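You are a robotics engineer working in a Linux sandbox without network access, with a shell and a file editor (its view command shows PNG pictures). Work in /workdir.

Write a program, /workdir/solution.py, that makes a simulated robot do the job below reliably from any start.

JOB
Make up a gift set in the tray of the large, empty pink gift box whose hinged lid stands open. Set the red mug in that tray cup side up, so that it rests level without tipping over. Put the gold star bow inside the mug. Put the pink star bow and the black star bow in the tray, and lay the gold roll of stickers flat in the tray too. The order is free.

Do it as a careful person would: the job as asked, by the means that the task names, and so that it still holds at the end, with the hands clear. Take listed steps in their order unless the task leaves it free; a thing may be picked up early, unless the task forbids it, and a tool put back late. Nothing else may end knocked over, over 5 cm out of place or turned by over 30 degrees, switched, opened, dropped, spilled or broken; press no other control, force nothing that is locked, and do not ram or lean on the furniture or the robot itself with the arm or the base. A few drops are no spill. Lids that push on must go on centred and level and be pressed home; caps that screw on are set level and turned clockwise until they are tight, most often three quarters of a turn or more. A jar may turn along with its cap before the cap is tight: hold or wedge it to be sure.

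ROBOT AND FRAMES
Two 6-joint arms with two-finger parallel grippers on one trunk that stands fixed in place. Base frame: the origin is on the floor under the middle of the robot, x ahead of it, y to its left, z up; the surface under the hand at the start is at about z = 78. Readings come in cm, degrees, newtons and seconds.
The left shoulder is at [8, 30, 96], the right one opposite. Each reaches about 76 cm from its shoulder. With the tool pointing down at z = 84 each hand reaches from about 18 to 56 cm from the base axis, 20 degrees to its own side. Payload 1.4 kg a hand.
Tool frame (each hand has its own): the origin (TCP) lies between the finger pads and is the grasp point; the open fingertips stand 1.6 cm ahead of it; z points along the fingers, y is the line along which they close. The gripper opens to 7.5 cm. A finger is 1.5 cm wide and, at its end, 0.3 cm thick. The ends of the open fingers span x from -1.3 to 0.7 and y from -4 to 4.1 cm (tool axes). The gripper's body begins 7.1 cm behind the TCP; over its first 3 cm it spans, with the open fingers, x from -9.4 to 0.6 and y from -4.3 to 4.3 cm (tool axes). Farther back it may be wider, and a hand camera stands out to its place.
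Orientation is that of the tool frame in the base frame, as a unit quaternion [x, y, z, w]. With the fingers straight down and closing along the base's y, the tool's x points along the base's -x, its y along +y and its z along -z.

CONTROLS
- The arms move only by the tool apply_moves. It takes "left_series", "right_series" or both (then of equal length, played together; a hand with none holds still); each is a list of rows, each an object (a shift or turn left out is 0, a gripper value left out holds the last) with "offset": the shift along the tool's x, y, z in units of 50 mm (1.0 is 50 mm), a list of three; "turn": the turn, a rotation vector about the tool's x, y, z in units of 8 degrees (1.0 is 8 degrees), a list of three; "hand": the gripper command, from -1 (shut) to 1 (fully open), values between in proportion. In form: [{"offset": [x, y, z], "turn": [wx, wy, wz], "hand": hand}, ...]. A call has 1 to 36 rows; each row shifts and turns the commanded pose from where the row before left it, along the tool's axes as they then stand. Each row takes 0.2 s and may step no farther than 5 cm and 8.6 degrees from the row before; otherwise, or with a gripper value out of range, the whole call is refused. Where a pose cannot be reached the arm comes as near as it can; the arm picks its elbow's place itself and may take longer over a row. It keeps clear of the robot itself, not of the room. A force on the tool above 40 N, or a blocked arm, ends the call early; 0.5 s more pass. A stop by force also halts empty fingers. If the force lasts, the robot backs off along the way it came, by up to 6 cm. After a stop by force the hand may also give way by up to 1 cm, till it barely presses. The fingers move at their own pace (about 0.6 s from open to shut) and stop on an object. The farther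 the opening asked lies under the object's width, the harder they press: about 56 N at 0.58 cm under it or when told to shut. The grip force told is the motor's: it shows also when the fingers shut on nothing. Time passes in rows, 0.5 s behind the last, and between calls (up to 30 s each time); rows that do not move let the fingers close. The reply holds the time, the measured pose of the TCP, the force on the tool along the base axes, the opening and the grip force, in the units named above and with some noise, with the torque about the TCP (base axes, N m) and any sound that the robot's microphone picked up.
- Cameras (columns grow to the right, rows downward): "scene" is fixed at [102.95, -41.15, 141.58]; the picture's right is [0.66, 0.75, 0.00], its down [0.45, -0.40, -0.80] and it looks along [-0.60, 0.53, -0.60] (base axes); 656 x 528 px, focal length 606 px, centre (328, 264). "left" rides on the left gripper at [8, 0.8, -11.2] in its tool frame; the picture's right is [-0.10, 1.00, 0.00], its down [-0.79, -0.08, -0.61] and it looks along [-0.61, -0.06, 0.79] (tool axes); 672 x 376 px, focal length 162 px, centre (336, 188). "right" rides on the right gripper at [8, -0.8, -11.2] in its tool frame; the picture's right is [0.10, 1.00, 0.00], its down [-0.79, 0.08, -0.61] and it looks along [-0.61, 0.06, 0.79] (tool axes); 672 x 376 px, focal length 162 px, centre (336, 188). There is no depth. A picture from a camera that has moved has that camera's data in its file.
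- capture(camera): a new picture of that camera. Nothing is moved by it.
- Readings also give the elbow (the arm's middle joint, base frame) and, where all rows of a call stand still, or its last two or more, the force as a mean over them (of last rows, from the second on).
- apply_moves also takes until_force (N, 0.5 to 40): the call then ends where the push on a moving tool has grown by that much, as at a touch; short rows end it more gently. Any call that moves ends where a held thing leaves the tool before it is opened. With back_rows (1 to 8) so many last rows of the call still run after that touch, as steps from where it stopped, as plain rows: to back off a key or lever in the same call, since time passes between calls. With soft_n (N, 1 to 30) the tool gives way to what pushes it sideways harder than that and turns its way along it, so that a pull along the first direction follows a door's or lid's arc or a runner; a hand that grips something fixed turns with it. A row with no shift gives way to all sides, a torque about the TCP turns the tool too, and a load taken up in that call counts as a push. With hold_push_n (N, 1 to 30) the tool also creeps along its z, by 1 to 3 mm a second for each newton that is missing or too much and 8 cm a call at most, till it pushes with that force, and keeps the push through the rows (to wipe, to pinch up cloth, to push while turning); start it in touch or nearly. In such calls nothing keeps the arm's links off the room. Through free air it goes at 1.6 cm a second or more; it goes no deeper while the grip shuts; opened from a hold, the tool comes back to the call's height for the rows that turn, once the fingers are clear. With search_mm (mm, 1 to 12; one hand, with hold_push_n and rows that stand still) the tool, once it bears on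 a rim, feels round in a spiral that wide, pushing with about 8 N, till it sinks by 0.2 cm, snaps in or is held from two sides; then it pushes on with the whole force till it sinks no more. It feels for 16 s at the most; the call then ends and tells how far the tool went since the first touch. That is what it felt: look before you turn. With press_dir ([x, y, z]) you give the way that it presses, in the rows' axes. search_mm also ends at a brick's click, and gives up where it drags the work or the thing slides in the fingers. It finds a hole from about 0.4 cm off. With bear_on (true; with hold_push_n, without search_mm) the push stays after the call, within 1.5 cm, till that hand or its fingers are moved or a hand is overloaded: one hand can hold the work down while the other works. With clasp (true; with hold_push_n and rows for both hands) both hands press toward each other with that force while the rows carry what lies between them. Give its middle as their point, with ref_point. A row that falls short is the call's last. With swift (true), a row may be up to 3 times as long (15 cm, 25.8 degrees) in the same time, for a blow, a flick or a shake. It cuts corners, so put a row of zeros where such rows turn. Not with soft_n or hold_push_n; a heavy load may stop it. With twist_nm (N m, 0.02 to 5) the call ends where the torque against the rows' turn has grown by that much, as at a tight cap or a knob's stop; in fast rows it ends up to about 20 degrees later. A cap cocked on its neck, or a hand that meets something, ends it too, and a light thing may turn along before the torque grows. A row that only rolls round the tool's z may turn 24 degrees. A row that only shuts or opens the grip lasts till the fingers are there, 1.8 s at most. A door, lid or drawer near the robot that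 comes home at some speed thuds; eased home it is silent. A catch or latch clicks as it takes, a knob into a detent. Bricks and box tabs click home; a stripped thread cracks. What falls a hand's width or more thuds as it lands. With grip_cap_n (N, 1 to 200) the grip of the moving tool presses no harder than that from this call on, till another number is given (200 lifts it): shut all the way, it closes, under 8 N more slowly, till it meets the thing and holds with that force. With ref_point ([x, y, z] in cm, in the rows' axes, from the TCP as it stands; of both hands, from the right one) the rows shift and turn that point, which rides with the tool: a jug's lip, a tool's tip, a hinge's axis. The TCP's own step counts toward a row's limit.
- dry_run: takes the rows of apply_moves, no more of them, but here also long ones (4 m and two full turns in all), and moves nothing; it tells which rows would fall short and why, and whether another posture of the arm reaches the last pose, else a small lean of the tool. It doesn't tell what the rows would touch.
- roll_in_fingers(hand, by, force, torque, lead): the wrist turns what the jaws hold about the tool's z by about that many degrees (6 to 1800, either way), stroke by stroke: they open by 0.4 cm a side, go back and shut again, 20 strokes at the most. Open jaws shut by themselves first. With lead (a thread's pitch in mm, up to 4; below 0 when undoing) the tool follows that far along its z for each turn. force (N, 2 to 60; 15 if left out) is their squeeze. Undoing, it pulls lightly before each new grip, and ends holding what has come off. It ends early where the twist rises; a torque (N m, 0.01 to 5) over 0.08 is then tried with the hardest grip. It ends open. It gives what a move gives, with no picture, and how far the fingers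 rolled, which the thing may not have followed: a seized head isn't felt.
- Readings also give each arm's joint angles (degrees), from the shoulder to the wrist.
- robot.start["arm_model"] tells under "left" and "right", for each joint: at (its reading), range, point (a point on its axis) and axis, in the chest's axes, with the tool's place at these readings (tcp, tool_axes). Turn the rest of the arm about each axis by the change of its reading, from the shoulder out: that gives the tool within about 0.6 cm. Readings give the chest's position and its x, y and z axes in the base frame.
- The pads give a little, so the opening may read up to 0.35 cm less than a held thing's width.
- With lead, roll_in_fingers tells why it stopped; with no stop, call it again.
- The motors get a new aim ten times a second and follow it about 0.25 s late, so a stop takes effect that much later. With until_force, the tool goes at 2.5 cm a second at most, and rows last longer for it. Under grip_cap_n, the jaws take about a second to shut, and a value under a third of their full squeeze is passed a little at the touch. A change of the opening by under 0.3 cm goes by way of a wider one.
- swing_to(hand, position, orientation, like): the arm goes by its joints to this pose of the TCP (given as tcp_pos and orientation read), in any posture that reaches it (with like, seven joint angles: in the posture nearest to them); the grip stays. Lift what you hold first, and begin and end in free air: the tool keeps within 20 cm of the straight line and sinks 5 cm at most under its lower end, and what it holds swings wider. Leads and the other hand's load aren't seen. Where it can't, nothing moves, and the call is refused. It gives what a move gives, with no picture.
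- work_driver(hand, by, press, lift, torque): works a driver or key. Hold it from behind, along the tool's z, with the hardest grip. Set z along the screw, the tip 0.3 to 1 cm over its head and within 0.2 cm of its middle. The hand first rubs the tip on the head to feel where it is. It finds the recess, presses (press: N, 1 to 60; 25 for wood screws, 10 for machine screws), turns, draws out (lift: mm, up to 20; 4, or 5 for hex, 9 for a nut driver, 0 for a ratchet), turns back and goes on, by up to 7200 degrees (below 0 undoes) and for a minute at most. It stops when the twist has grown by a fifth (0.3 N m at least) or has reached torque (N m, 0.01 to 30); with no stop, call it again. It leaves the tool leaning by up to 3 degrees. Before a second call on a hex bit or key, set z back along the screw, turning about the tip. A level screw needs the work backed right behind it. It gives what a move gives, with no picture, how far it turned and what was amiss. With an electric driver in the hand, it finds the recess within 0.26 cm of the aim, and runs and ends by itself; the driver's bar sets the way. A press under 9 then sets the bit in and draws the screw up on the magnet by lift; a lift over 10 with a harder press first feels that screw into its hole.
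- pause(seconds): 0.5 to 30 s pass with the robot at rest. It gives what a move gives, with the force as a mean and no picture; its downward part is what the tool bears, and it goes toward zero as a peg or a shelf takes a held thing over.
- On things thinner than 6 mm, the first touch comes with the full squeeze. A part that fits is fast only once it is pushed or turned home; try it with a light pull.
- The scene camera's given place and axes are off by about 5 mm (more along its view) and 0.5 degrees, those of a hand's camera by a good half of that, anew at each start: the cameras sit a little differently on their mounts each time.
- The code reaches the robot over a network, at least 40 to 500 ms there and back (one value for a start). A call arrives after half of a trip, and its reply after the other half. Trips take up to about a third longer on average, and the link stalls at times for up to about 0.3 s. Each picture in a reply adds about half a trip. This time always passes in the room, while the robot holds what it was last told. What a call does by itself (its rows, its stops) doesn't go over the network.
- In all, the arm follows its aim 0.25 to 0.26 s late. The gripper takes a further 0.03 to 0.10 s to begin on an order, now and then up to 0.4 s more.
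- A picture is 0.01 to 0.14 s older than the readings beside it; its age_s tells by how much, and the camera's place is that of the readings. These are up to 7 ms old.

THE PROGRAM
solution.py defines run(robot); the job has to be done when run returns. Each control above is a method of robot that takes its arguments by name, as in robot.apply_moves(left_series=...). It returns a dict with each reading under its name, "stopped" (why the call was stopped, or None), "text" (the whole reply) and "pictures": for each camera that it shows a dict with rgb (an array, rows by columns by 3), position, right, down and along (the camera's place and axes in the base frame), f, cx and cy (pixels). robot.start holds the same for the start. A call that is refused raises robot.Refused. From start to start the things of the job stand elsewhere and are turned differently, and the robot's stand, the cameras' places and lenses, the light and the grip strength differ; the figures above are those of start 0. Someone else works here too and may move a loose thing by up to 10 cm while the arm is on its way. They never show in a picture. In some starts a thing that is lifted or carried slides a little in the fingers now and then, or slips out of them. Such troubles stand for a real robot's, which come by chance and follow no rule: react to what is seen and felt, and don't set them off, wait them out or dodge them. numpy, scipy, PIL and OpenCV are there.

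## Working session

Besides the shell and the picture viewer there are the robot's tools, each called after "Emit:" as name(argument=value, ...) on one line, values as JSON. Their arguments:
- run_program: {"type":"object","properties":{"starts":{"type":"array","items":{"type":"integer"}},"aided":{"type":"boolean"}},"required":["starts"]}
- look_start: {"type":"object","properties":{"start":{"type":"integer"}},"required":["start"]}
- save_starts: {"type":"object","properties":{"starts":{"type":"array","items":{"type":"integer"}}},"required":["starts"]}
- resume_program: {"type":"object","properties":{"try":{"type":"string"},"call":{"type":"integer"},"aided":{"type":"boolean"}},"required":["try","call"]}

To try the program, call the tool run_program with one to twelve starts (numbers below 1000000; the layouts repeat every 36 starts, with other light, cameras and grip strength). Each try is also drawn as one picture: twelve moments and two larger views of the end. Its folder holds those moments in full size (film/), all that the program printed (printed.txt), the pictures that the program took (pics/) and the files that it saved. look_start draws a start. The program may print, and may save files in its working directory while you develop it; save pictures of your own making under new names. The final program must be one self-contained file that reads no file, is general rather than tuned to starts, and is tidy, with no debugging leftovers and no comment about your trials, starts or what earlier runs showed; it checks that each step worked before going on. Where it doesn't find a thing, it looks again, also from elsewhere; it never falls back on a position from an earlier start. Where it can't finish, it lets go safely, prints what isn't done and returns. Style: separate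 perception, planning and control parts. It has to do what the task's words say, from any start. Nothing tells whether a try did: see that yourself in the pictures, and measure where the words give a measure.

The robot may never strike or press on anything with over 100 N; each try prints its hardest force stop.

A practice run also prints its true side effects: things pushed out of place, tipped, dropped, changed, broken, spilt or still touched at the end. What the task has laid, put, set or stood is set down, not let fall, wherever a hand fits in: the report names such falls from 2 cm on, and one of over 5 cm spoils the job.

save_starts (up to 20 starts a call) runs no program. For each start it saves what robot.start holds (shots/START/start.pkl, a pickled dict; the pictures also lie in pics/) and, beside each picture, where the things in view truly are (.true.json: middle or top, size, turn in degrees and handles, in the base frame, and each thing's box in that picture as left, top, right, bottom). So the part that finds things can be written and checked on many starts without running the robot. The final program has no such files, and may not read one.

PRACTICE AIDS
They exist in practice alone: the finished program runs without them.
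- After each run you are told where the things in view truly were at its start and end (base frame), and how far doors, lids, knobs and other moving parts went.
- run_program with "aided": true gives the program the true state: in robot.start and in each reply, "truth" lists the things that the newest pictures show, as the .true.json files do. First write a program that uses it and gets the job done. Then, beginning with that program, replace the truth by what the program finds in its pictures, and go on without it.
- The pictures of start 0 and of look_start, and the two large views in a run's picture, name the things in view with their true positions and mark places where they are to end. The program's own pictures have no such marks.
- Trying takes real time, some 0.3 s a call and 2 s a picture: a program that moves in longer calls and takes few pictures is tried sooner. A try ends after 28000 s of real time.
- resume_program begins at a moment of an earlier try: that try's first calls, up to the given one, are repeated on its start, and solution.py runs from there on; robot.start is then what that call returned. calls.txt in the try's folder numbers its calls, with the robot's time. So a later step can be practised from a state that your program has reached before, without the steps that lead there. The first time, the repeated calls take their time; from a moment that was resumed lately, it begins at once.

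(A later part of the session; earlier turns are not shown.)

```bash
cd /workdir && cat src/p2a_perception.py
```

```text
# ======================================================================================
# Perception
# ======================================================================================

WORK_AREA = (np.arange(10.0, 95.0), np.arange(-80.0, 75.0))
FAR = 500.0
CUBE = grid((-1, 1), (-1, 1), (-1, 1))
BALL = np.vstack([CUBE / np.sqrt(3), np.eye(3), -np.eye(3)]) * 1.1


def blur(image, sigma):
    return cv2.GaussianBlur(image, (0, 0), sigma)


def corner_strength(image):
    """The slope in the direction where there is least of it: high in crumpled ribbon, low along edges."""
    across, down = cv2.Sobel(image, -1, 1, 0) / 8, cv2.Sobel(image, -1, 0, 1) / 8
    a, b, c = (blur(product, 2.0) for product in (across * across, across * down, down * down))
    return np.sqrt(np.maximum((a + c) / 2 - np.hypot((a - c) / 2, b), 0.0))


def camera_pose(picture):
    axes = np.column_stack([picture["right"], picture["down"], picture["along"]])
    return Pose(np.array(picture["position"], float), Rotation.from_matrix(axes).as_matrix())


class View:
    """A picture, balanced on the table's colour, and the camera that took it."""

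    def __init__(self, picture):
        self.eye = camera_pose(picture)
        self.focal = float(picture["f"])
        self.middle = np.array([picture["cx"], picture["cy"]], float) - 0.5
        rgb = blur(np.asarray(picture["rgb"], np.float32), 0.6) + 4.0
        self.size = np.array(rgb.shape[1::-1])
        self.blocked = np.zeros(rgb.shape[:2], np.float32)     # by the robot's hands and arms
        self.screen = np.full(rgb.shape[:2], FAR, np.float32)  # level distance to the first known body
        self.height_doubt = 0.8                                # how far off the camera's height may be

        red, green, blue = np.moveaxis(np.float32(rgb / self._table_colour(rgb)), -1, 0)
        self.light = green
        self.redness, self.yellowness = np.log(red / green), np.log(green / blue)
        self.ruffled = ramp(corner_strength(np.log(green)), 0.02, 0.05)
        lit = ramp(red, 0.12, 0.2)
        scarlet = ramp(self.redness - 0.5 * np.abs(self.yellowness), 0.22, 0.4) * lit
        golden = ramp(self.yellowness, 0.12, 0.28) * ramp(self.redness - self.yellowness, 0.1, -0.03) * lit
        rose = ramp(self.redness, 0.04, 0.11) * ramp(self.redness - self.yellowness, 0.0, 0.04) * (1 - scarlet) * lit
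        dim = ramp(blur(red, 2.0), 0.45, 0.3)
        self.ground = ramp(red, 0.3, 0.42) * ramp(self.yellowness, 0.4, 0.25)
        # How much each pixel looks like a part of each thing.
        self.member = {
            MUG: scarlet * ramp(self.yellowness, -0.02, 0.05),
            ROLL: golden,
            GOLD_BOW: blur(golden, 0.8) * self.ruffled,
            PINK_BOW: blur(rose, 0.8) * (1 - dim) * self.ruffled,
            BLACK_BOW: ramp(np.maximum(red, green), 0.6, 0.4) * ramp(blur(red, 2.5), 0.6, 0.45)
            * (1 - blur(np.maximum(golden, scarlet), 1.5)) * self.ruffled,
        }
        vivid = cv2.dilate(np.maximum(ramp(self.redness, 0.4, 0.6), ramp(self.yellowness, 0.25, 0.5)), np.ones((3, 3)))
        self.rosy = np.clip(self.redness, -0.05, 0.3) * ramp(red, 0.3, 0.45) * (1 - vivid)
        # Maps that are linear in the colour, so that a step in them lies on the true edge.
        self.tone = {
            MUG: red - 1.4 * green,
            ROLL: green - 1.3 * blue,
            BOX: (np.clip(red - green - 0.5 * np.maximum(green - blue - 0.15, 0), -0.05, 0.35)
                  * (1 - cv2.dilate(ramp(self.redness, 0.45, 0.65) * lit, np.ones((5, 5))))),
        }

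    def _table_colour(self, rgb):
        pixels, seen = self.project(at_height(grid(*WORK_AREA), TABLE_Z))
        colours = rgb[tuple(np.rint(pixels[seen]).astype(int).T[::-1])] if seen.sum() > 50 else rgb.reshape(-1, 3)
        cast = np.log(colours[:, 0] / colours[:, 1])
        plain = colours.max(1) < 1.3 * colours.min(1)
        plain &= colours[:, 1] > 0.55 * np.percentile(colours[:, 1], 90)
        if plain.sum() < 20:
            return np.median(colours, 0)
        return np.median(colours[plain & (cast <= np.percentile(cast[plain], 50))], 0)

    def project(self, points):
        """Pixels of points, and whether they lie in the picture."""
        local = self.eye.inward(points)
        pixels = self.middle + self.focal * local[..., :2] / np.maximum(local[..., 2:], 0.5)
        return pixels, (local[..., 2] > 1.0) & self.holds(pixels)

    def holds(self, pixels):
        return ((pixels >= 1) & (pixels <= self.size - 2)).all(-1)

    def rays(self, pixels):
        return at_height((pixels - self.middle) / self.focal, 1.0) @ self.eye.R.T

    @staticmethod
    def sample(image, pixels):
        flat = np.asarray(pixels, np.float32).reshape(-1, 2)
        padded = np.resize(flat, (len(flat) // 1024 + 1, 1024, 2))
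        values = cv2.remap(image, padded, None, cv2.INTER_LINEAR, borderMode=cv2.BORDER_REPLICATE)
        return values.ravel()[:len(flat)].reshape(np.shape(pixels)[:-1])

    def clear(self, pixels):
        return self.holds(pixels) & (self.sample(self.blocked, pixels) < 0.2)

    def paint(self, mask, corners, grow=0):
        """Marks the picture of a convex body in a mask."""
        if self.eye.inward(corners)[:, 2].min() > 0.7:
            hull = cv2.convexHull(np.rint(self.project(corners)[0]).astype(np.int32))
            cv2.fillConvexPoly(mask, hull, 1.0)
            if grow:
                cv2.polylines(mask, [hull], True, 1.0, 2 * grow)

    def block_gripper(self, tool, opening, grow):
        for sign in (1, -1):
            corners = finger_corners(opening, sign)
            for k in range(len(corners) - 1):
                self.paint(self.blocked, tool.outward(corners[k:k + 2].reshape(-1, 3)), grow)
        self.paint(self.blocked, tool.outward(grid(*GRIPPER_BODY.T)), grow)
        self.paint(self.blocked, tool.outward(grid((-7.3, -1.5), (-2.9, 2.9), (-15, -9))), grow)

    def screen_slabs(self, slabs):
        rays = self.rays(grid(*(np.arange(0.5, size, 2) for size in self.size[::-1]))[:, ::-1])
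        depth = np.minimum(np.min([slab_depth(self.eye.p, rays, frame, half) for frame, half in slabs], 0), FAR)
        distance = np.where(self.eye.p[2] + depth * rays[:, 2] > TABLE_Z, depth * length(rays[:, :2]), FAR)
        distance = cv2.resize(np.float32(distance).reshape(self.size[::-1] // 2), tuple(self.size),
                              interpolation=cv2.INTER_NEAREST)
        self.screen = np.minimum(self.screen, cv2.erode(distance, np.ones((5, 5))))

    def screen_body(self, corners):
        mask = np.zeros_like(self.screen)
        self.paint(mask, corners, 2)
        self.screen = np.minimum(self.screen, np.where(mask > 0, np.float32(apart(corners, self.eye.p).min()), FAR))

    def toward(self, point):
        """This view, with all that stands in front of the point blocked."""
        view = copy(self)
        view.blocked = np.maximum(self.blocked, self.screen < apart(point, self.eye.p))
        return view

    def block_arm(self, side, tool, opening):
        self.block_gripper(tool, opening, 6)
        shoulder, elbow, pitch, wrist = arm_points(side, inverse_kinematics(side, tool)[0])
        hand = gripper_spheres(opening)
        spheres = np.vstack([chain(shoulder, elbow, 5.0, 3), chain(elbow, pitch, 5.0, 3), chain(pitch, wrist, 7.0, 3),
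                             np.column_stack([tool.outward(hand[:, :3]), hand[:, 3] + 0.1 * length(hand[:, :3])])])
        for sphere in spheres:
            self.paint(self.blocked, sphere[:3] + sphere[3] * BALL)


# ---- Fitting outlines ----------------------------------------------------------------

@dataclass
class Fit:
    """A rigid motion that lays a model on its picture."""
    pivot: np.ndarray
    motion: np.ndarray          # rotation vector about the pivot, then shift
    share: float = 0.0          # of the outline that met an edge
    count: int = 0
    spread: np.ndarray = None   # standard deviation of each part of the motion

    def transform(self):
        rotation = from_vector(self.motion[:3])
        return Pose(self.pivot + self.motion[3:] - rotation @ self.pivot, rotation)

    def apply(self, points):
        return moved(points, self.pivot, self.motion)

    def place(self, pose):
        return self.transform() @ pose


def moved(points, pivot, motion):
    return Pose(pivot + motion[..., 3:], from_vector(motion[..., :3])).outward(points - pivot)


def search_outline(view, tone, points, normals, pivot, sigma, step):
    """The motion, of about the size `sigma`, that puts the outline on steps in `tone`."""
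    random = np.random.default_rng(0)
    kept = np.zeros((1, 6))
    keep = np.unique(np.linspace(0, len(points) - 1, 120).astype(int))
    points, normals = points[keep], normals[keep]
    for scatter, reach in ((1.0, 7.0), (0.4, 5.0), (0.2, 3.0), (0.08, 2.0)):
        soft = blur(tone, reach / 3)
        motions = kept[random.integers(len(kept), size=1200)] + scatter * sigma * random.normal(size=(1200, 6))
        motions = np.vstack([kept, motions])
        pixels, seen = view.project(moved(points, pivot, motions))
        rise = view.sample(soft, pixels - reach * normals) - view.sample(soft, pixels + reach * normals)
        score = (np.clip(rise / step, -0.5, 1.0) * (seen & view.clear(pixels))).mean(1)
        score -= 0.004 * ((motions / sigma) ** 2).sum(1)
        kept = motions[np.argsort(-score)[:12]]
    return kept[0]


def find_edges(view, tone, pixels, normals, reach, step):
    """For each outline pixel, how far along its normal the tone falls, and whether it does."""
    offsets = np.arange(-reach - 2, reach + 2.1, 0.5)
    line = pixels[:, None] + offsets[:, None] * normals[:, None]
    profile = view.sample(tone, line)
    fall = -gaussian_filter1d(profile, 1.6, axis=1, order=1, mode="nearest")
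    best = 4 + np.argmax((fall * (1 - 0.4 * (offsets / reach) ** 2))[:, 4:-4], 1)
    rows = np.arange(len(pixels))
    before, peak, after = (fall[rows, best + k] for k in (-1, 0, 1))
    shift = np.clip(0.5 * (before - after) / np.minimum(before - 2 * peak + after, -1e-9), -1, 1)
    height = profile[rows, best - 4] - profile[rows, best + 4]
    free = view.clear(line[rows, best - 3]) & view.clear(line[rows, best + 3])
    return offsets[best] + 0.5 * shift, free & (height > 0.4 * step)


def fit_outline(view, tone, outline, pivot, sigma, step, search=True):
    """Lays a model's outline on the edges in `tone`, which is higher inside by about `step`.

    `outline(motion)` gives points of the unmoved model that bound the moved model's picture,
    and the outward normals there in the picture. `sigma` tells how large the motion may be.
    """
    sigma = np.asarray(sigma, float)
    fit = Fit(np.asarray(pivot, float), np.zeros(6), spread=sigma)
    for reach in ((0, 5, 3, 2.5) if search else (5, 3, 2.5)):
        points, normals = outline(fit.motion)
        pixels, seen = view.project(fit.apply(points))
        seen &= view.clear(pixels)
        if seen.sum() < 10:
            return Fit(fit.pivot, np.zeros(6), spread=sigma)
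        points, normals, pixels = points[seen], normals[seen], pixels[seen]
        if reach == 0:
            fit.motion = search_outline(view, tone, points, normals, fit.pivot, sigma, step)
            continue
        offsets, found = find_edges(view, tone, pixels, normals, reach, step)
        goal = (pixels * normals).sum(1) + offsets
        noise = max(1.0, np.sqrt(found.sum() / 40))
        for tolerance in (reach, reach / 2, 1.0, 0.8):
            probes = fit.motion + np.vstack([np.zeros(6), 0.01 * np.eye(6)])
            across = (view.project(moved(points, fit.pivot, probes))[0] * normals).sum(-1)
            slope, miss = (across[1:] - across[0]).T / 0.01, goal - across[0]
            weight = found / (1 + (miss / tolerance) ** 2) ** 2 / (0.5 * noise) ** 2
            normal = slope.T @ (weight[:, None] * slope) + np.diag(sigma ** -2.0)
            fit.motion = fit.motion + np.linalg.solve(normal, slope.T @ (weight * miss) - fit.motion / sigma ** 2)
        met = found & (np.abs(miss) < 1.3)
        fit.share, fit.count = met.mean(), int(met.sum())
        fit.spread = np.sqrt(np.diag(np.linalg.inv(normal)))
    return fit


def edge_normals(view, points, tangents):
    """Pixels of points on edges, and unit normals to those edges in the picture."""
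    pixels = view.project(points)[0]
    along = view.project(points + 0.05 * tangents)[0] - pixels
    return pixels, along[:, ::-1] * [1, -1] / np.maximum(length(along), 1e-9)[:, None]


# ---- The box -------------------------------------------------------------------------

def slab_edges():
    points, tangents = [], []
    for frame, half in BOX_SLABS:
        for axis in range(3):
            if half[axis] > 1:
                ticks = [(-h, h) for h in half]
                ticks[axis] = np.arange(-half[axis] + 0.5, half[axis], 0.8)
                edge = frame.outward(grid(*ticks))
                points.append(edge)
                tangents.append(np.broadcast_to(frame.R[:, axis], edge.shape))
    return np.vstack(points), np.vstack(tangents)


BOX_EDGES, BOX_TANGENTS = slab_edges()


def box_depth(box, origin, rays):
    """How many ray lengths away each ray meets the box's walls or lid (infinite if it does not)."""
    return np.min([slab_depth(origin, rays, box @ frame, half) for frame, half in BOX_SLABS], 0)


def fit_box(view, box, pivot, sigma):
    """Lays the pink walls and lid on the picture."""
    edges = BOX_EDGES.copy()
    within = (np.abs(edges[:, :2]) < BOX_HALF - BOX_WALL / 2).all(1)
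    edges[within, 2] = np.maximum(edges[within, 2], TRAY_LINING)
    edges = box.outward(edges)

    def outline(motion):
        there = Pose(moved(box.p, pivot, motion), from_vector(motion[:3]) @ box.R)
        pixels, normals = edge_normals(view, there.outward(BOX_EDGES), BOX_TANGENTS @ there.R.T)
        probes = pixels + np.array([-2.5, -0.05, 0.05, 2.5])[:, None, None] * normals
        covered = np.isfinite(box_depth(there, view.eye.p, view.rays(probes))).T
        forward, backward = (covered == [1, 1, 0, 0]).all(1), (covered == [0, 0, 1, 1]).all(1)
        keep = forward | backward
        return edges[keep], np.where(forward[:, None], normals, -normals)[keep]

    return fit_outline(view, view.tone[BOX], outline, pivot, sigma, 0.08)


def settle_box(view, box):
    """The box's pose after fitting it on the table, and the fit."""
    fit = fit_box(view, box, box.p, (0.4, 0.4, 2.0, 1.5, 1.5, 0.5))
    middle = fit.apply(box.p)
    middle = view.eye.p + (middle - view.eye.p) * (view.eye.p[2] - TABLE_Z) / (view.eye.p[2] - middle[2])
    return Pose(middle, turn(2, bearing(box.R[:, 0]) + fit.motion[2])), fit


def find_box(view):
    """Looks all over the table for the open tray's four walls."""
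    xs, ys = (np.arange(axis[0], axis[-1] + 20, 0.5) for axis in WORK_AREA)
    spots = grid(xs, ys).reshape(len(xs), len(ys), 2)
    evidence = np.zeros(spots.shape[:2], np.float32)
    for wall_z, beyond_z in ((BOX_HEIGHT - 1.5, BOX_HEIGHT + 1.5), (1.5, -1.5)):
        wall, seen = view.project(at_height(spots, TABLE_Z + wall_z))
        beyond = view.project(at_height(spots, TABLE_Z + beyond_z))[0]
        rise = view.sample(view.rosy, wall) - view.sample(view.rosy, beyond)
        evidence += np.clip(rise / 0.08, -1, 1) * (seen & view.clear(wall) & view.clear(beyond))
    peaks = []
    for yaw in np.arange(0.0, 180.0, 3.0):
        stencil = np.zeros((95, 95), np.float32)
        corners = at_height(BOX_HALF * np.array([[1, 1], [1, -1], [-1, -1], [-1, 1]]), 0) @ turn(2, yaw).T
        cv2.polylines(stencil, [np.rint(47 + 2 * corners[:, 1::-1]).astype(np.int32)], True, 1.0)
        score = cv2.filter2D(evidence, -1, stencil / stencil.sum(), borderType=cv2.BORDER_CONSTANT)
        peaks.append((score.max(), yaw, spots.reshape(-1, 2)[score.argmax()]))
    best = None
    for _, yaw, spot in sorted(peaks, key=lambda peak: -peak[0])[:2]:
        for flip in (0.0, 180.0):
            box, fit = settle_box(view, Pose(at_height(spot, TABLE_Z), turn(2, yaw + flip)))
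            if fit.share > 0.45 and fit.count > 60 and (best is None or fit.share > best[1].share):
                best = box, fit
    return best and best[0]
```

```bash
cd /workdir && cat src/p2b_things.py
```

```text
# ---- The robot's hands ---------------------------------------------------------------

# The edges that bound a finger as its camera sees it (y from the pad): ends, points to use, way outward.
FINGER_OUTLINE = [((0.7, 0.22, 1.2), (0.7, 0.67, -1.1), 7, (0, 1, 0)),
                  ((0.7, 0.78, -1.6), (0.7, 2.15, -4.8), 9, (0, 1, 0)),
                  ((-1.5, 0.17, 1.0), (-4.5, 0.36, -2.2), 10, (0, -1, 0)),
                  ((0.52, 0.12, 1.54), (0.52, 0.18, 1.54), 2, (1, 0, 1))]


@dataclass
class Calibration:
    """How one hand and its camera truly lie, compared with what the motors read."""
    side: str
    mount: Pose = None                                              # the camera in the tool frame
    twist: np.ndarray = field(default_factory=lambda: np.zeros(3))  # of the wrist's pitch, lean and roll
    shift: np.ndarray = field(default_factory=lambda: np.zeros(3))
    known: bool = False

    def _error(self, pose):
        joints = inverse_kinematics(self.side, pose)[0]
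        return wrist_axes(joints + np.r_[0, 0, 0, self.twist]) @ np.swapaxes(wrist_axes(joints), -1, -2)

    def true(self, read):
        return Pose(read.p + self.shift, self._error(read) @ read.R)

    def read(self, true):
        return Pose(true.p - self.shift, np.swapaxes(self._error(true), -1, -2) @ true.R)

    def learn(self, read, true):
        joints = inverse_kinematics(self.side, read)[0]
        wrist = Rotation.from_matrix(turn(2, -joints[0]) @ true.R @ FINGERS_DOWN).as_euler("YXZ", degrees=True)
        self.twist = wrap(wrist - [joints[1:4].sum() - 180.0, joints[4], joints[5]])
        self.shift = true.p - read.p
        self.known = True


def fit_mount(view, tool, opening):
    """The hand camera's pose in the tool frame, from where it sees the fingers (None if it cannot tell)."""
    points, tangents, outward = [], [], []
    for first, last, count, way in FINGER_OUTLINE:
        for mirror in (np.array([1, 1, 1]), np.array([1, -1, 1])):
            points.append((np.linspace(first, last, count) + (0, opening / 2, 0)) * mirror)
            tangents += [unit(np.subtract(last, first)) * mirror] * count
            outward += [way * mirror] * count
    points = tool.outward(np.vstack(points))
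    pixels, normals = edge_normals(view, points, np.array(tangents) @ tool.R.T)
    beyond = view.project(points + 0.1 * np.array(outward) @ tool.R.T)[0] - pixels
    normals *= np.sign((normals * beyond).sum(1))[:, None]
    darkness = np.clip(-np.log(view.light), 0.0, 1.3)
    fit = fit_outline(view, darkness, lambda motion: (points, normals), view.eye.p, np.full(6, 0.3), 0.6)
    return fit.place(tool).inverse() @ view.eye if fit.share > 0.72 else None


def calibrate(view, box, calibration, read):
    """Corrects the hand's pose by where its camera sees the box; tells whether that could be done."""
    tool = calibration.true(read)
    sigma = (1.0, 1.0, 1.0, 0.5, 0.5, 0.4) if calibration.known else (3.0, 3.0, 3.0, 1.0, 1.0, 0.6)
    fit = fit_box(view, box, tool.p, sigma)
    if fit.share < 0.65 or fit.count < 70:
        return False
    calibration.learn(read, fit.transform().inverse() @ tool)
    view.eye = calibration.true(read) @ calibration.mount
    return True


# ---- Round things --------------------------------------------------------------------

RIM = heading(np.arange(0.0, 360.0, 5.0))
SIGHT_ANGLES = np.radians(np.arange(0.0, 360.0, 20.0))


def body_points(name):
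    """Points on a thing's surface, in its own frame (from the middle of its foot), ring by ring."""
    kind = KINDS[name]
    heights = np.linspace(0.4, kind.height, 19) if name == MUG else np.linspace(0.0, kind.height, 7)
    return np.vstack([at_height(kind.radius * RIM, z) for z in heights])


def handle_points(bearings):
    """Points along the mug's handle, for handles that point to these bearings."""
    return heading(bearings)[..., None, :] * HANDLE[:, :1] + HANDLE[:, 1:] * UP


def silhouettes(view, name, feet):
    """Pixels of the middles of things that stand on `feet`, and the ways from there to their outlines."""
    kind = KINDS[name]
    middles = feet + UP * kind.height / 2
    sight = unit(middles - view.eye.p)
    across = unit(np.cross(sight, UP))
    normals = (np.cos(SIGHT_ANGLES)[:, None] * np.cross(across, sight)[:, None]
               + np.sin(SIGHT_ANGLES)[:, None] * across[:, None])
    half = np.array([kind.radius, kind.radius, kind.height / 2])
    if name in BOWS:
        outline = half * unit(normals * half)
    else:
        outline = half * at_height(unit(normals[..., :2]), 2 * ramp(normals[..., 2], -0.2, 0.2) - 1)
    pixels = view.project(middles)[0][:, None]
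    return pixels, view.project(middles[:, None] + outline)[0] - pixels


def likeness(view, name, feet):
    """How much the picture looks like the thing standing on each of `feet`, and how much of it would show."""
    kind = KINDS[name]

    def mean_over(image, pixels):
        seen = view.clear(pixels) & (view.sample(view.screen, pixels) > apart(feet, view.eye.p)[:, None])
        return (view.sample(image, pixels) * seen).sum(1) / np.maximum(seen.sum(1), 1), seen.mean(1)

    def top(radius):
        return view.project(feet[:, None] + at_height(radius * RIM[::6], kind.height))[0]

    middles, ways = silhouettes(view, name, feet)
    inside = middles + np.hstack([0.4 * ways[:, ::2], 0.75 * ways])
    if name == MUG:
        wall = grid(np.arange(-60, 61, 20), (1.5, 3.0, 4.5, 6.0))
        facing = heading(bearing(view.eye.p - feet)[:, None] + wall[:, 0])
        inside = view.project(feet[:, None] + at_height(kind.radius * facing, wall[:, 1]))[0]
    outside = middles + np.hstack([1.35 * ways, 1.7 * ways])
    within, shown = mean_over(view.member[name], inside)
    around = np.sort(view.sample(view.member[name], outside), 1)
    score = within - 2.0 * around[:, :-6 if name == MUG else -3].mean(1)
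    if name == MUG:
        steepness = (view.eye.p[2] - feet[:, 2] - kind.height) / apart(feet, view.eye.p)
        score -= mean_over(view.member[MUG], top(2.6))[0] * ramp(steepness, 0.1, 0.3)
    elif name == ROLL:
        hole = mean_over(view.light, top(0.5))[0] / np.maximum(mean_over(view.light, top(2.3))[0], 0.01)
        score *= 0.5 + 0.5 * ramp(hole, 0.85, 0.65)
    ground, framed = mean_over(view.ground, outside)
    if name in BOWS:
        score *= ramp(ground, 0.35, 0.6)
    shown = np.minimum(shown, 1.5 * framed) * (length(ways).min(1) > 2.5)
    return score * ramp(shown, 0.25, 0.6), shown


def centre_bow(view, name, foot):
    """The place near `foot` where a bow's outline best parts its colour from the ground."""
    member = view.member[name] - 0.5
    for reach in (1.2, 0.5):
        feet = foot + at_height(grid(*[np.linspace(-reach, reach, 13)] * 2), 0.0)
        middles, ways = silhouettes(view, name, feet)
        pixels = middles + np.hstack([scale * ways for scale in (0.6, 0.75, 0.9, 1.05, 1.2, 1.35)])
        signs = np.repeat([1, 1, 1, -1, -1, -1], ways.shape[1])
        score = (view.sample(member, pixels) * view.clear(pixels) * signs).mean(1)
        weight = np.exp((score - score.max()) / 0.02)
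        foot = weight @ feet / weight.sum()
    return foot


def hull_outline(view, points, keep):
    """Those of a convex body's points that bound its picture, and the outward normals there."""
    pixels = view.project(points)[0]
    corners = pixels[cv2.convexHull(pixels.astype(np.float32), returnPoints=False)[:, 0]]
    normals = unit(np.roll(corners, -1, 0) - corners)[:, ::-1] * [1, -1]
    inside = (corners * normals).sum(1) - pixels @ normals.T
    bounding = (inside.min(1) < 0.15) & keep
    return bounding, normals[inside.argmin(1)][bounding]


def fit_cylinder(view, name, pose, sigma, handle=np.zeros((0, 3))):
    """Lays the outline of the mug or the roll on the picture, but not where the points of `handle` may hide it."""
    own = body_points(name)
    points, handle = pose.outward(own), pose.outward(handle)
    coloured = own[:, 2] < KINDS[name].height - (1.4 if name == MUG else -1.0)

    def outline(motion):
        body, knobs = moved(points, pose.p, motion), moved(handle, pose.p, motion)
        gaps = length(unit(body - view.eye.p)[:, None] - unit(knobs - view.eye.p)) * length(knobs - view.eye.p)
        bounding, normals = hull_outline(view, body, coloured & (gaps > 1.1).all(1))
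        return points[bounding], normals

    return fit_outline(view, view.tone[name], outline, pose.p, sigma, 0.5)


def held_pose(view, name, tool, held, handle):
    """Where a held thing now sits in the tool frame; it is masked in the view afterwards.

    The mug can slide and swing between the pads, which shows best at its foot.
    """
    if name == MUG:
        pose = tool @ held
        fit = fit_cylinder(view, name, pose, (5.0, 5.0, 0.01, 0.8, 0.8, 0.6), handle)
        foot = np.where([True, False, True], tool.inward(fit.apply(pose.p)), held.p)
        if fit.share > 0.6 and length(foot - held.p) > 0.7:
            swing = bearing((foot - GRIP_POINT)[::-2]) - bearing((held.p - GRIP_POINT)[::-2])
            held = Pose(foot, turn(1, swing) @ held.R)
    view.paint(view.blocked, (tool @ held).outward(body_points(name)), 6)
    return held


def handle_evidence(view, mug):
    """For each direction of RIM in the mug's own frame, how much the picture speaks for a handle there."""
    body = np.zeros_like(view.blocked)
    view.paint(body, mug.outward(body_points(MUG)), 2)
    pixels = view.project(mug.outward(handle_points(bearing(RIM)).reshape(-1, 3)))[0].reshape(len(RIM), -1, 2)
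    red = view.sample(cv2.dilate(view.member[MUG], np.ones((2, 2))), pixels)
    return ((2 * red - 1) * view.clear(pixels) * (view.sample(body, pixels) < 0.1)).sum(1)


def gold_in_mug(view, mug):
    """Whether gold ribbon lies on the mug's dark floor (None if the picture cannot tell)."""
    points = mug.outward(np.vstack([at_height(radius * RIM[::3], 2.2) for radius in (0.8, 1.5, 2.2)]))
    sight = view.eye.p - points
    mouth = points + sight * (KINDS[MUG].height - 2.2) / np.maximum(sight[:, 2:], 0.1)
    pixels = view.project(points)[0]
    shown = (apart(mouth, mug.p) < KINDS[MUG].radius - 1.0) & view.clear(pixels)
    if shown.mean() < 0.25:
        return None
    gold = view.sample(ramp(view.yellowness, 0.25, 0.45) * view.ruffled, pixels[shown]).mean()
    if gold < 0.05 and np.median(view.sample(view.light, pixels[shown])) < 0.35:
        return False
    return True if gold > 0.3 else None
```

```bash
cd /workdir && cat src/p2c_world.py
```

```text
# ---- What is known of the table ------------------------------------------------------

TRAY, TABLE = "tray", "table"
CELL = 0.5
CELLS = at_height(grid(*(np.arange(axis[0], axis[-1], CELL) for axis in WORK_AREA)), TABLE_Z).reshape(
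    len(np.arange(WORK_AREA[0][0], WORK_AREA[0][-1], CELL)), -1, 3)
CLOSE_RANGE = 30.0   # of a hand's camera, within which it is trusted over the scene camera
SLACK = 4.5          # by which two cameras may differ about one place


def hand_range(view):
    """How far off a hand's camera sees the table steeply enough."""
    return min(2.2 * (view.eye.p[2] - TABLE_Z), 48.0)


class World:
    """The box, the things and the free table, as last seen."""

    def __init__(self):
        self.box = None
        self.things = {}                   # name: pose of the middle of its foot
        self.handle = np.zeros(len(RIM))   # evidence for the handle's direction in the mug's own frame
        self.held = None
        self.unseen = set()                # things that have been put down and not been seen since
        self.bow_let_go = None             # where the gold bow may have left the mug unnoticed
        self.bow_seen_in_mug = False
        self.decoys = {name: [] for name in KINDS}
        self.misses = []                   # grasps that failed: name, place, tool axes
        self.stops_made = dict.fromkeys(KINDS, 0)
        self.clutter = np.full(CELLS.shape[:2], 0.5, np.float32)

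    def slabs(self):
        return [BEAM] + [(self.box @ frame, half) for frame, half in BOX_SLABS if self.box is not None]

    def in_tray(self, points, margin=0.0):
        return (np.abs(self.box.inward(points)[..., :2]) < BOX_HALF - BOX_WALL - margin).all(-1)

    def on_ground(self, points):
        return at_height(points, TABLE_Z + TRAY_FLOOR * self.in_tray(at_height(points, TABLE_Z)))

    def is_done(self, name):
        if name == GOLD_BOW:
            return self.bow_let_go is not None and name not in self.things
        return name in self.things and bool(self.in_tray(self.things[name].p, KINDS[name].radius - 1.0))

    def undone(self):
        return [name for name in (GOLD_BOW, ROLL, PINK_BOW, BLACK_BOW, MUG) if not self.is_done(name)]

    def missing(self):
        return [name for name in self.undone() if name not in self.things]

    def take(self, name):
        self.held = name
        if name == GOLD_BOW:
            self.bow_let_go = None
        return self.things.pop(name)

    def put(self, name, pose, goal):
        self.held = None
        if goal == MUG:
            self.bow_let_go = pose.p
            return
        self.things[name] = Pose(self.on_ground(pose.p), turn(2, bearing(pose.R[:, 0])))
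        self.unseen.add(name)
        self.stops_made[name] += goal == TABLE

    def lose(self, name, place):
        self.held = None
        self.decoys[name].clear()
        if name == MUG and self.bow_let_go is not None:
            self.bow_let_go, self.bow_seen_in_mug = place, False

    @contextmanager
    def trying(self, name, axes):
        """Counts a grasp as missed unless the enclosed steps go through."""
        self.misses.append((name, self.things[name].p, axes))
        yield
        self.misses.pop()

    def missed_axes(self, name):
        return [axes for other, place, axes in self.misses if other == name and apart(place, self.things[name].p) < 2.0]

    def drop_phantoms(self, most_misses):
        """Stops believing in things that the fingers keep missing."""
        for name in list(self.things):
            if len(self.missed_axes(name)) >= most_misses:
                self.decoys[name].append(self.things.pop(name).p)

    def handle_bearings(self):
        """The directions, in the mug's own frame, that its handle may have."""
        best = self.handle.max()
        return bearing(RIM[self.handle >= best - 1.5 - 0.3 * max(best, 0.0)])

    def sure_handle(self):
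        """Points on the mug's handle in the mug's own frame; none while its direction is unsure."""
        bearings = self.handle_bearings()
        return handle_points(bearings if len(bearings) <= 10 else bearings[:0]).reshape(-1, 3)

    def clutter_at(self, points, clutter=None):
        cells = (points[..., :2] - CELLS[0, 0, :2]) / CELL
        return View.sample(self.clutter if clutter is None else clutter, cells[..., ::-1])

    def locate_box(self, view):
        """Finds the box in the scene camera's picture, or follows it if it has been moved."""
        box = None
        if self.box is not None:
            box, fit = settle_box(view, self.box)
            if fit.share < 0.6:
                box = None
        box = box or find_box(view)
        if box is not None and (self.box is None or length(box.outward(BOX_EDGES) - self.box.outward(BOX_EDGES)).max() > 1.2):
            self.box = box

    def observe(self, view, from_hand):
        """Takes in what a picture shows; its camera must be placed in the same frame as the box."""
        view.screen_slabs(self.slabs())
        for foot, radius, top in POSTS:
            view.screen_body(np.vstack([at_height(foot + radius * RIM[::9], z) for z in (BEAM[0].p[2], top)]))
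        for name in KINDS:
            if name == self.held or (name == GOLD_BOW and self.bow_seen_in_mug):
                continue
            self._track(view, name, from_hand)
            if name == MUG and name in self.things and from_hand and self.bow_let_go is not None:
                self._check_mug(view)
            if name in self.things:
                self._cover(view, name)
        self._map_clutter(view, from_hand)

    def _check_mug(self, view):
        gold = gold_in_mug(view, self.things[MUG])
        if gold:
            self.bow_seen_in_mug = True
            self.things.pop(GOLD_BOW, None)
        elif gold is not None and not self.bow_seen_in_mug:
            self.bow_let_go = None

    def _candidates(self, view, name, from_hand):
        """Places where the picture may show the thing, and how much it looks so."""
        feet = self.on_ground(CELLS[::2, ::2].reshape(-1, 3))
        pixels, seen = view.project(feet + UP * min(KINDS[name].height / 2, 3.0))
        seen &= view.sample(cv2.dilate(view.member[name], np.ones((7, 7))), pixels) > 0.4
        if from_hand:
            seen &= apart(feet, view.eye.p) < hand_range(view)
        if name == GOLD_BOW and self.bow_let_go is not None:
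            seen &= apart(feet, self.bow_let_go) < 20.0
        feet = feet[seen]
        return feet, likeness(view, name, feet)[0] if len(feet) else np.zeros(0)

    def _track(self, view, name, from_hand):
        """Finds, follows or loses one thing."""
        if name == MUG and name in self.things and from_hand and apart(self.things[MUG].p, view.eye.p) < CLOSE_RANGE:
            pose = self._refine(view, MUG, self.things[MUG].p, True)
            if pose is not None:
                return self._note(MUG, pose, True)
        feet, score = self._candidates(view, name, from_hand)
        close = from_hand & (apart(feet, view.eye.p) < CLOSE_RANGE)
        for decoy in self.decoys[name]:
            score -= 0.5 * (apart(feet, decoy) < SLACK) * ~close
        if name in self.things:
            shift = apart(feet, self.things[name].p)
            if not (score[shift < SLACK] > 0.3).any():
                self._doubt(view, name, from_hand)
            if name in self.things:
                score += np.select([shift < SLACK, close & (shift < 12.0)], [0.3, -0.2], -np.inf)
        for _ in range(3):
            if not len(feet) or score.max() < 0.6:
                return
            best = score.argmax()
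            pose = self._refine(view, name, feet[best], close[best])
            if pose is not None:
                return self._note(name, pose, close[best])
            score[apart(feet, feet[best]) < 3.0] = 0.0

    def _doubt(self, view, name, from_hand):
        """Forgets a thing that is not seen although its place is in plain sight."""
        foot = self.things[name].p
        away = apart(foot, view.eye.p)
        if likeness(view, name, foot[None])[1][0] < 0.8 or (name == MUG and away < 9.0):
            return
        if from_hand and away < min(CLOSE_RANGE, hand_range(view)):
            self.decoys[name].append(self.things.pop(name).p)
        elif not from_hand and self.is_done(name):
            self.unseen.add(name)
        elif not from_hand:
            del self.things[name]

    def _refine(self, view, name, foot, close):
        """The pose near `foot` at which the thing's outline fits the picture; or None."""
        view, foot = view.toward(foot), self.on_ground(foot)
        if name in BOWS:
            return Pose(centre_bow(view, name, foot), np.eye(3))
        pose, handle = Pose(foot, np.eye(3)), np.zeros((0, 3))
        if name == MUG and name in self.things and apart(foot, self.things[MUG].p) < SLACK:
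            pose, handle = Pose(foot, self.things[MUG].R), self.sure_handle()
        fit = fit_cylinder(view, name, pose, (0.01, 0.01, 0.01, 0.8, 0.8, 0.25 if close else 0.01), handle)
        return Pose(fit.apply(foot), np.eye(3)) if fit.share > (0.7 if close else 0.55) else None

    def _note(self, name, pose, close):
        known = self.things.get(name)
        self.unseen.discard(name)
        if known is None or apart(pose.p, known.p) > SLACK + 1.0:
            self.things[name] = pose
            if name == MUG:
                self.handle[:] = 0.0
        elif close:
            self.things[name] = Pose(pose.p, known.R)

    def _cover(self, view, name):
        """Hides a known thing from the search for the others."""
        pose = self.things[name]
        if name == MUG:
            self.handle = 0.8 * self.handle + handle_evidence(view.toward(pose.p), pose)
        mask = np.zeros_like(view.screen)
        view.paint(mask, pose.outward(body_points(name)), 2)
        for other in BOWS:
            view.member[other] = view.member[other] * (1 - mask)
        view.screen_body(pose.outward(body_points(name)))

    def _map_clutter(self, view, from_hand):
        bare = (view.light > 0.5) & (np.abs(view.redness) < 0.12) & (np.abs(view.yellowness) < 0.25)
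        pixels, seen = view.project(CELLS)
        away = apart(CELLS, view.eye.p)
        seen &= view.clear(pixels) & (view.sample(view.screen, pixels) > away)
        if from_hand:
            seen &= away < hand_range(view)
        self.clutter[seen] = view.sample(cv2.dilate(np.float32(~bare), np.ones((2, 2))), pixels)[seen]
```

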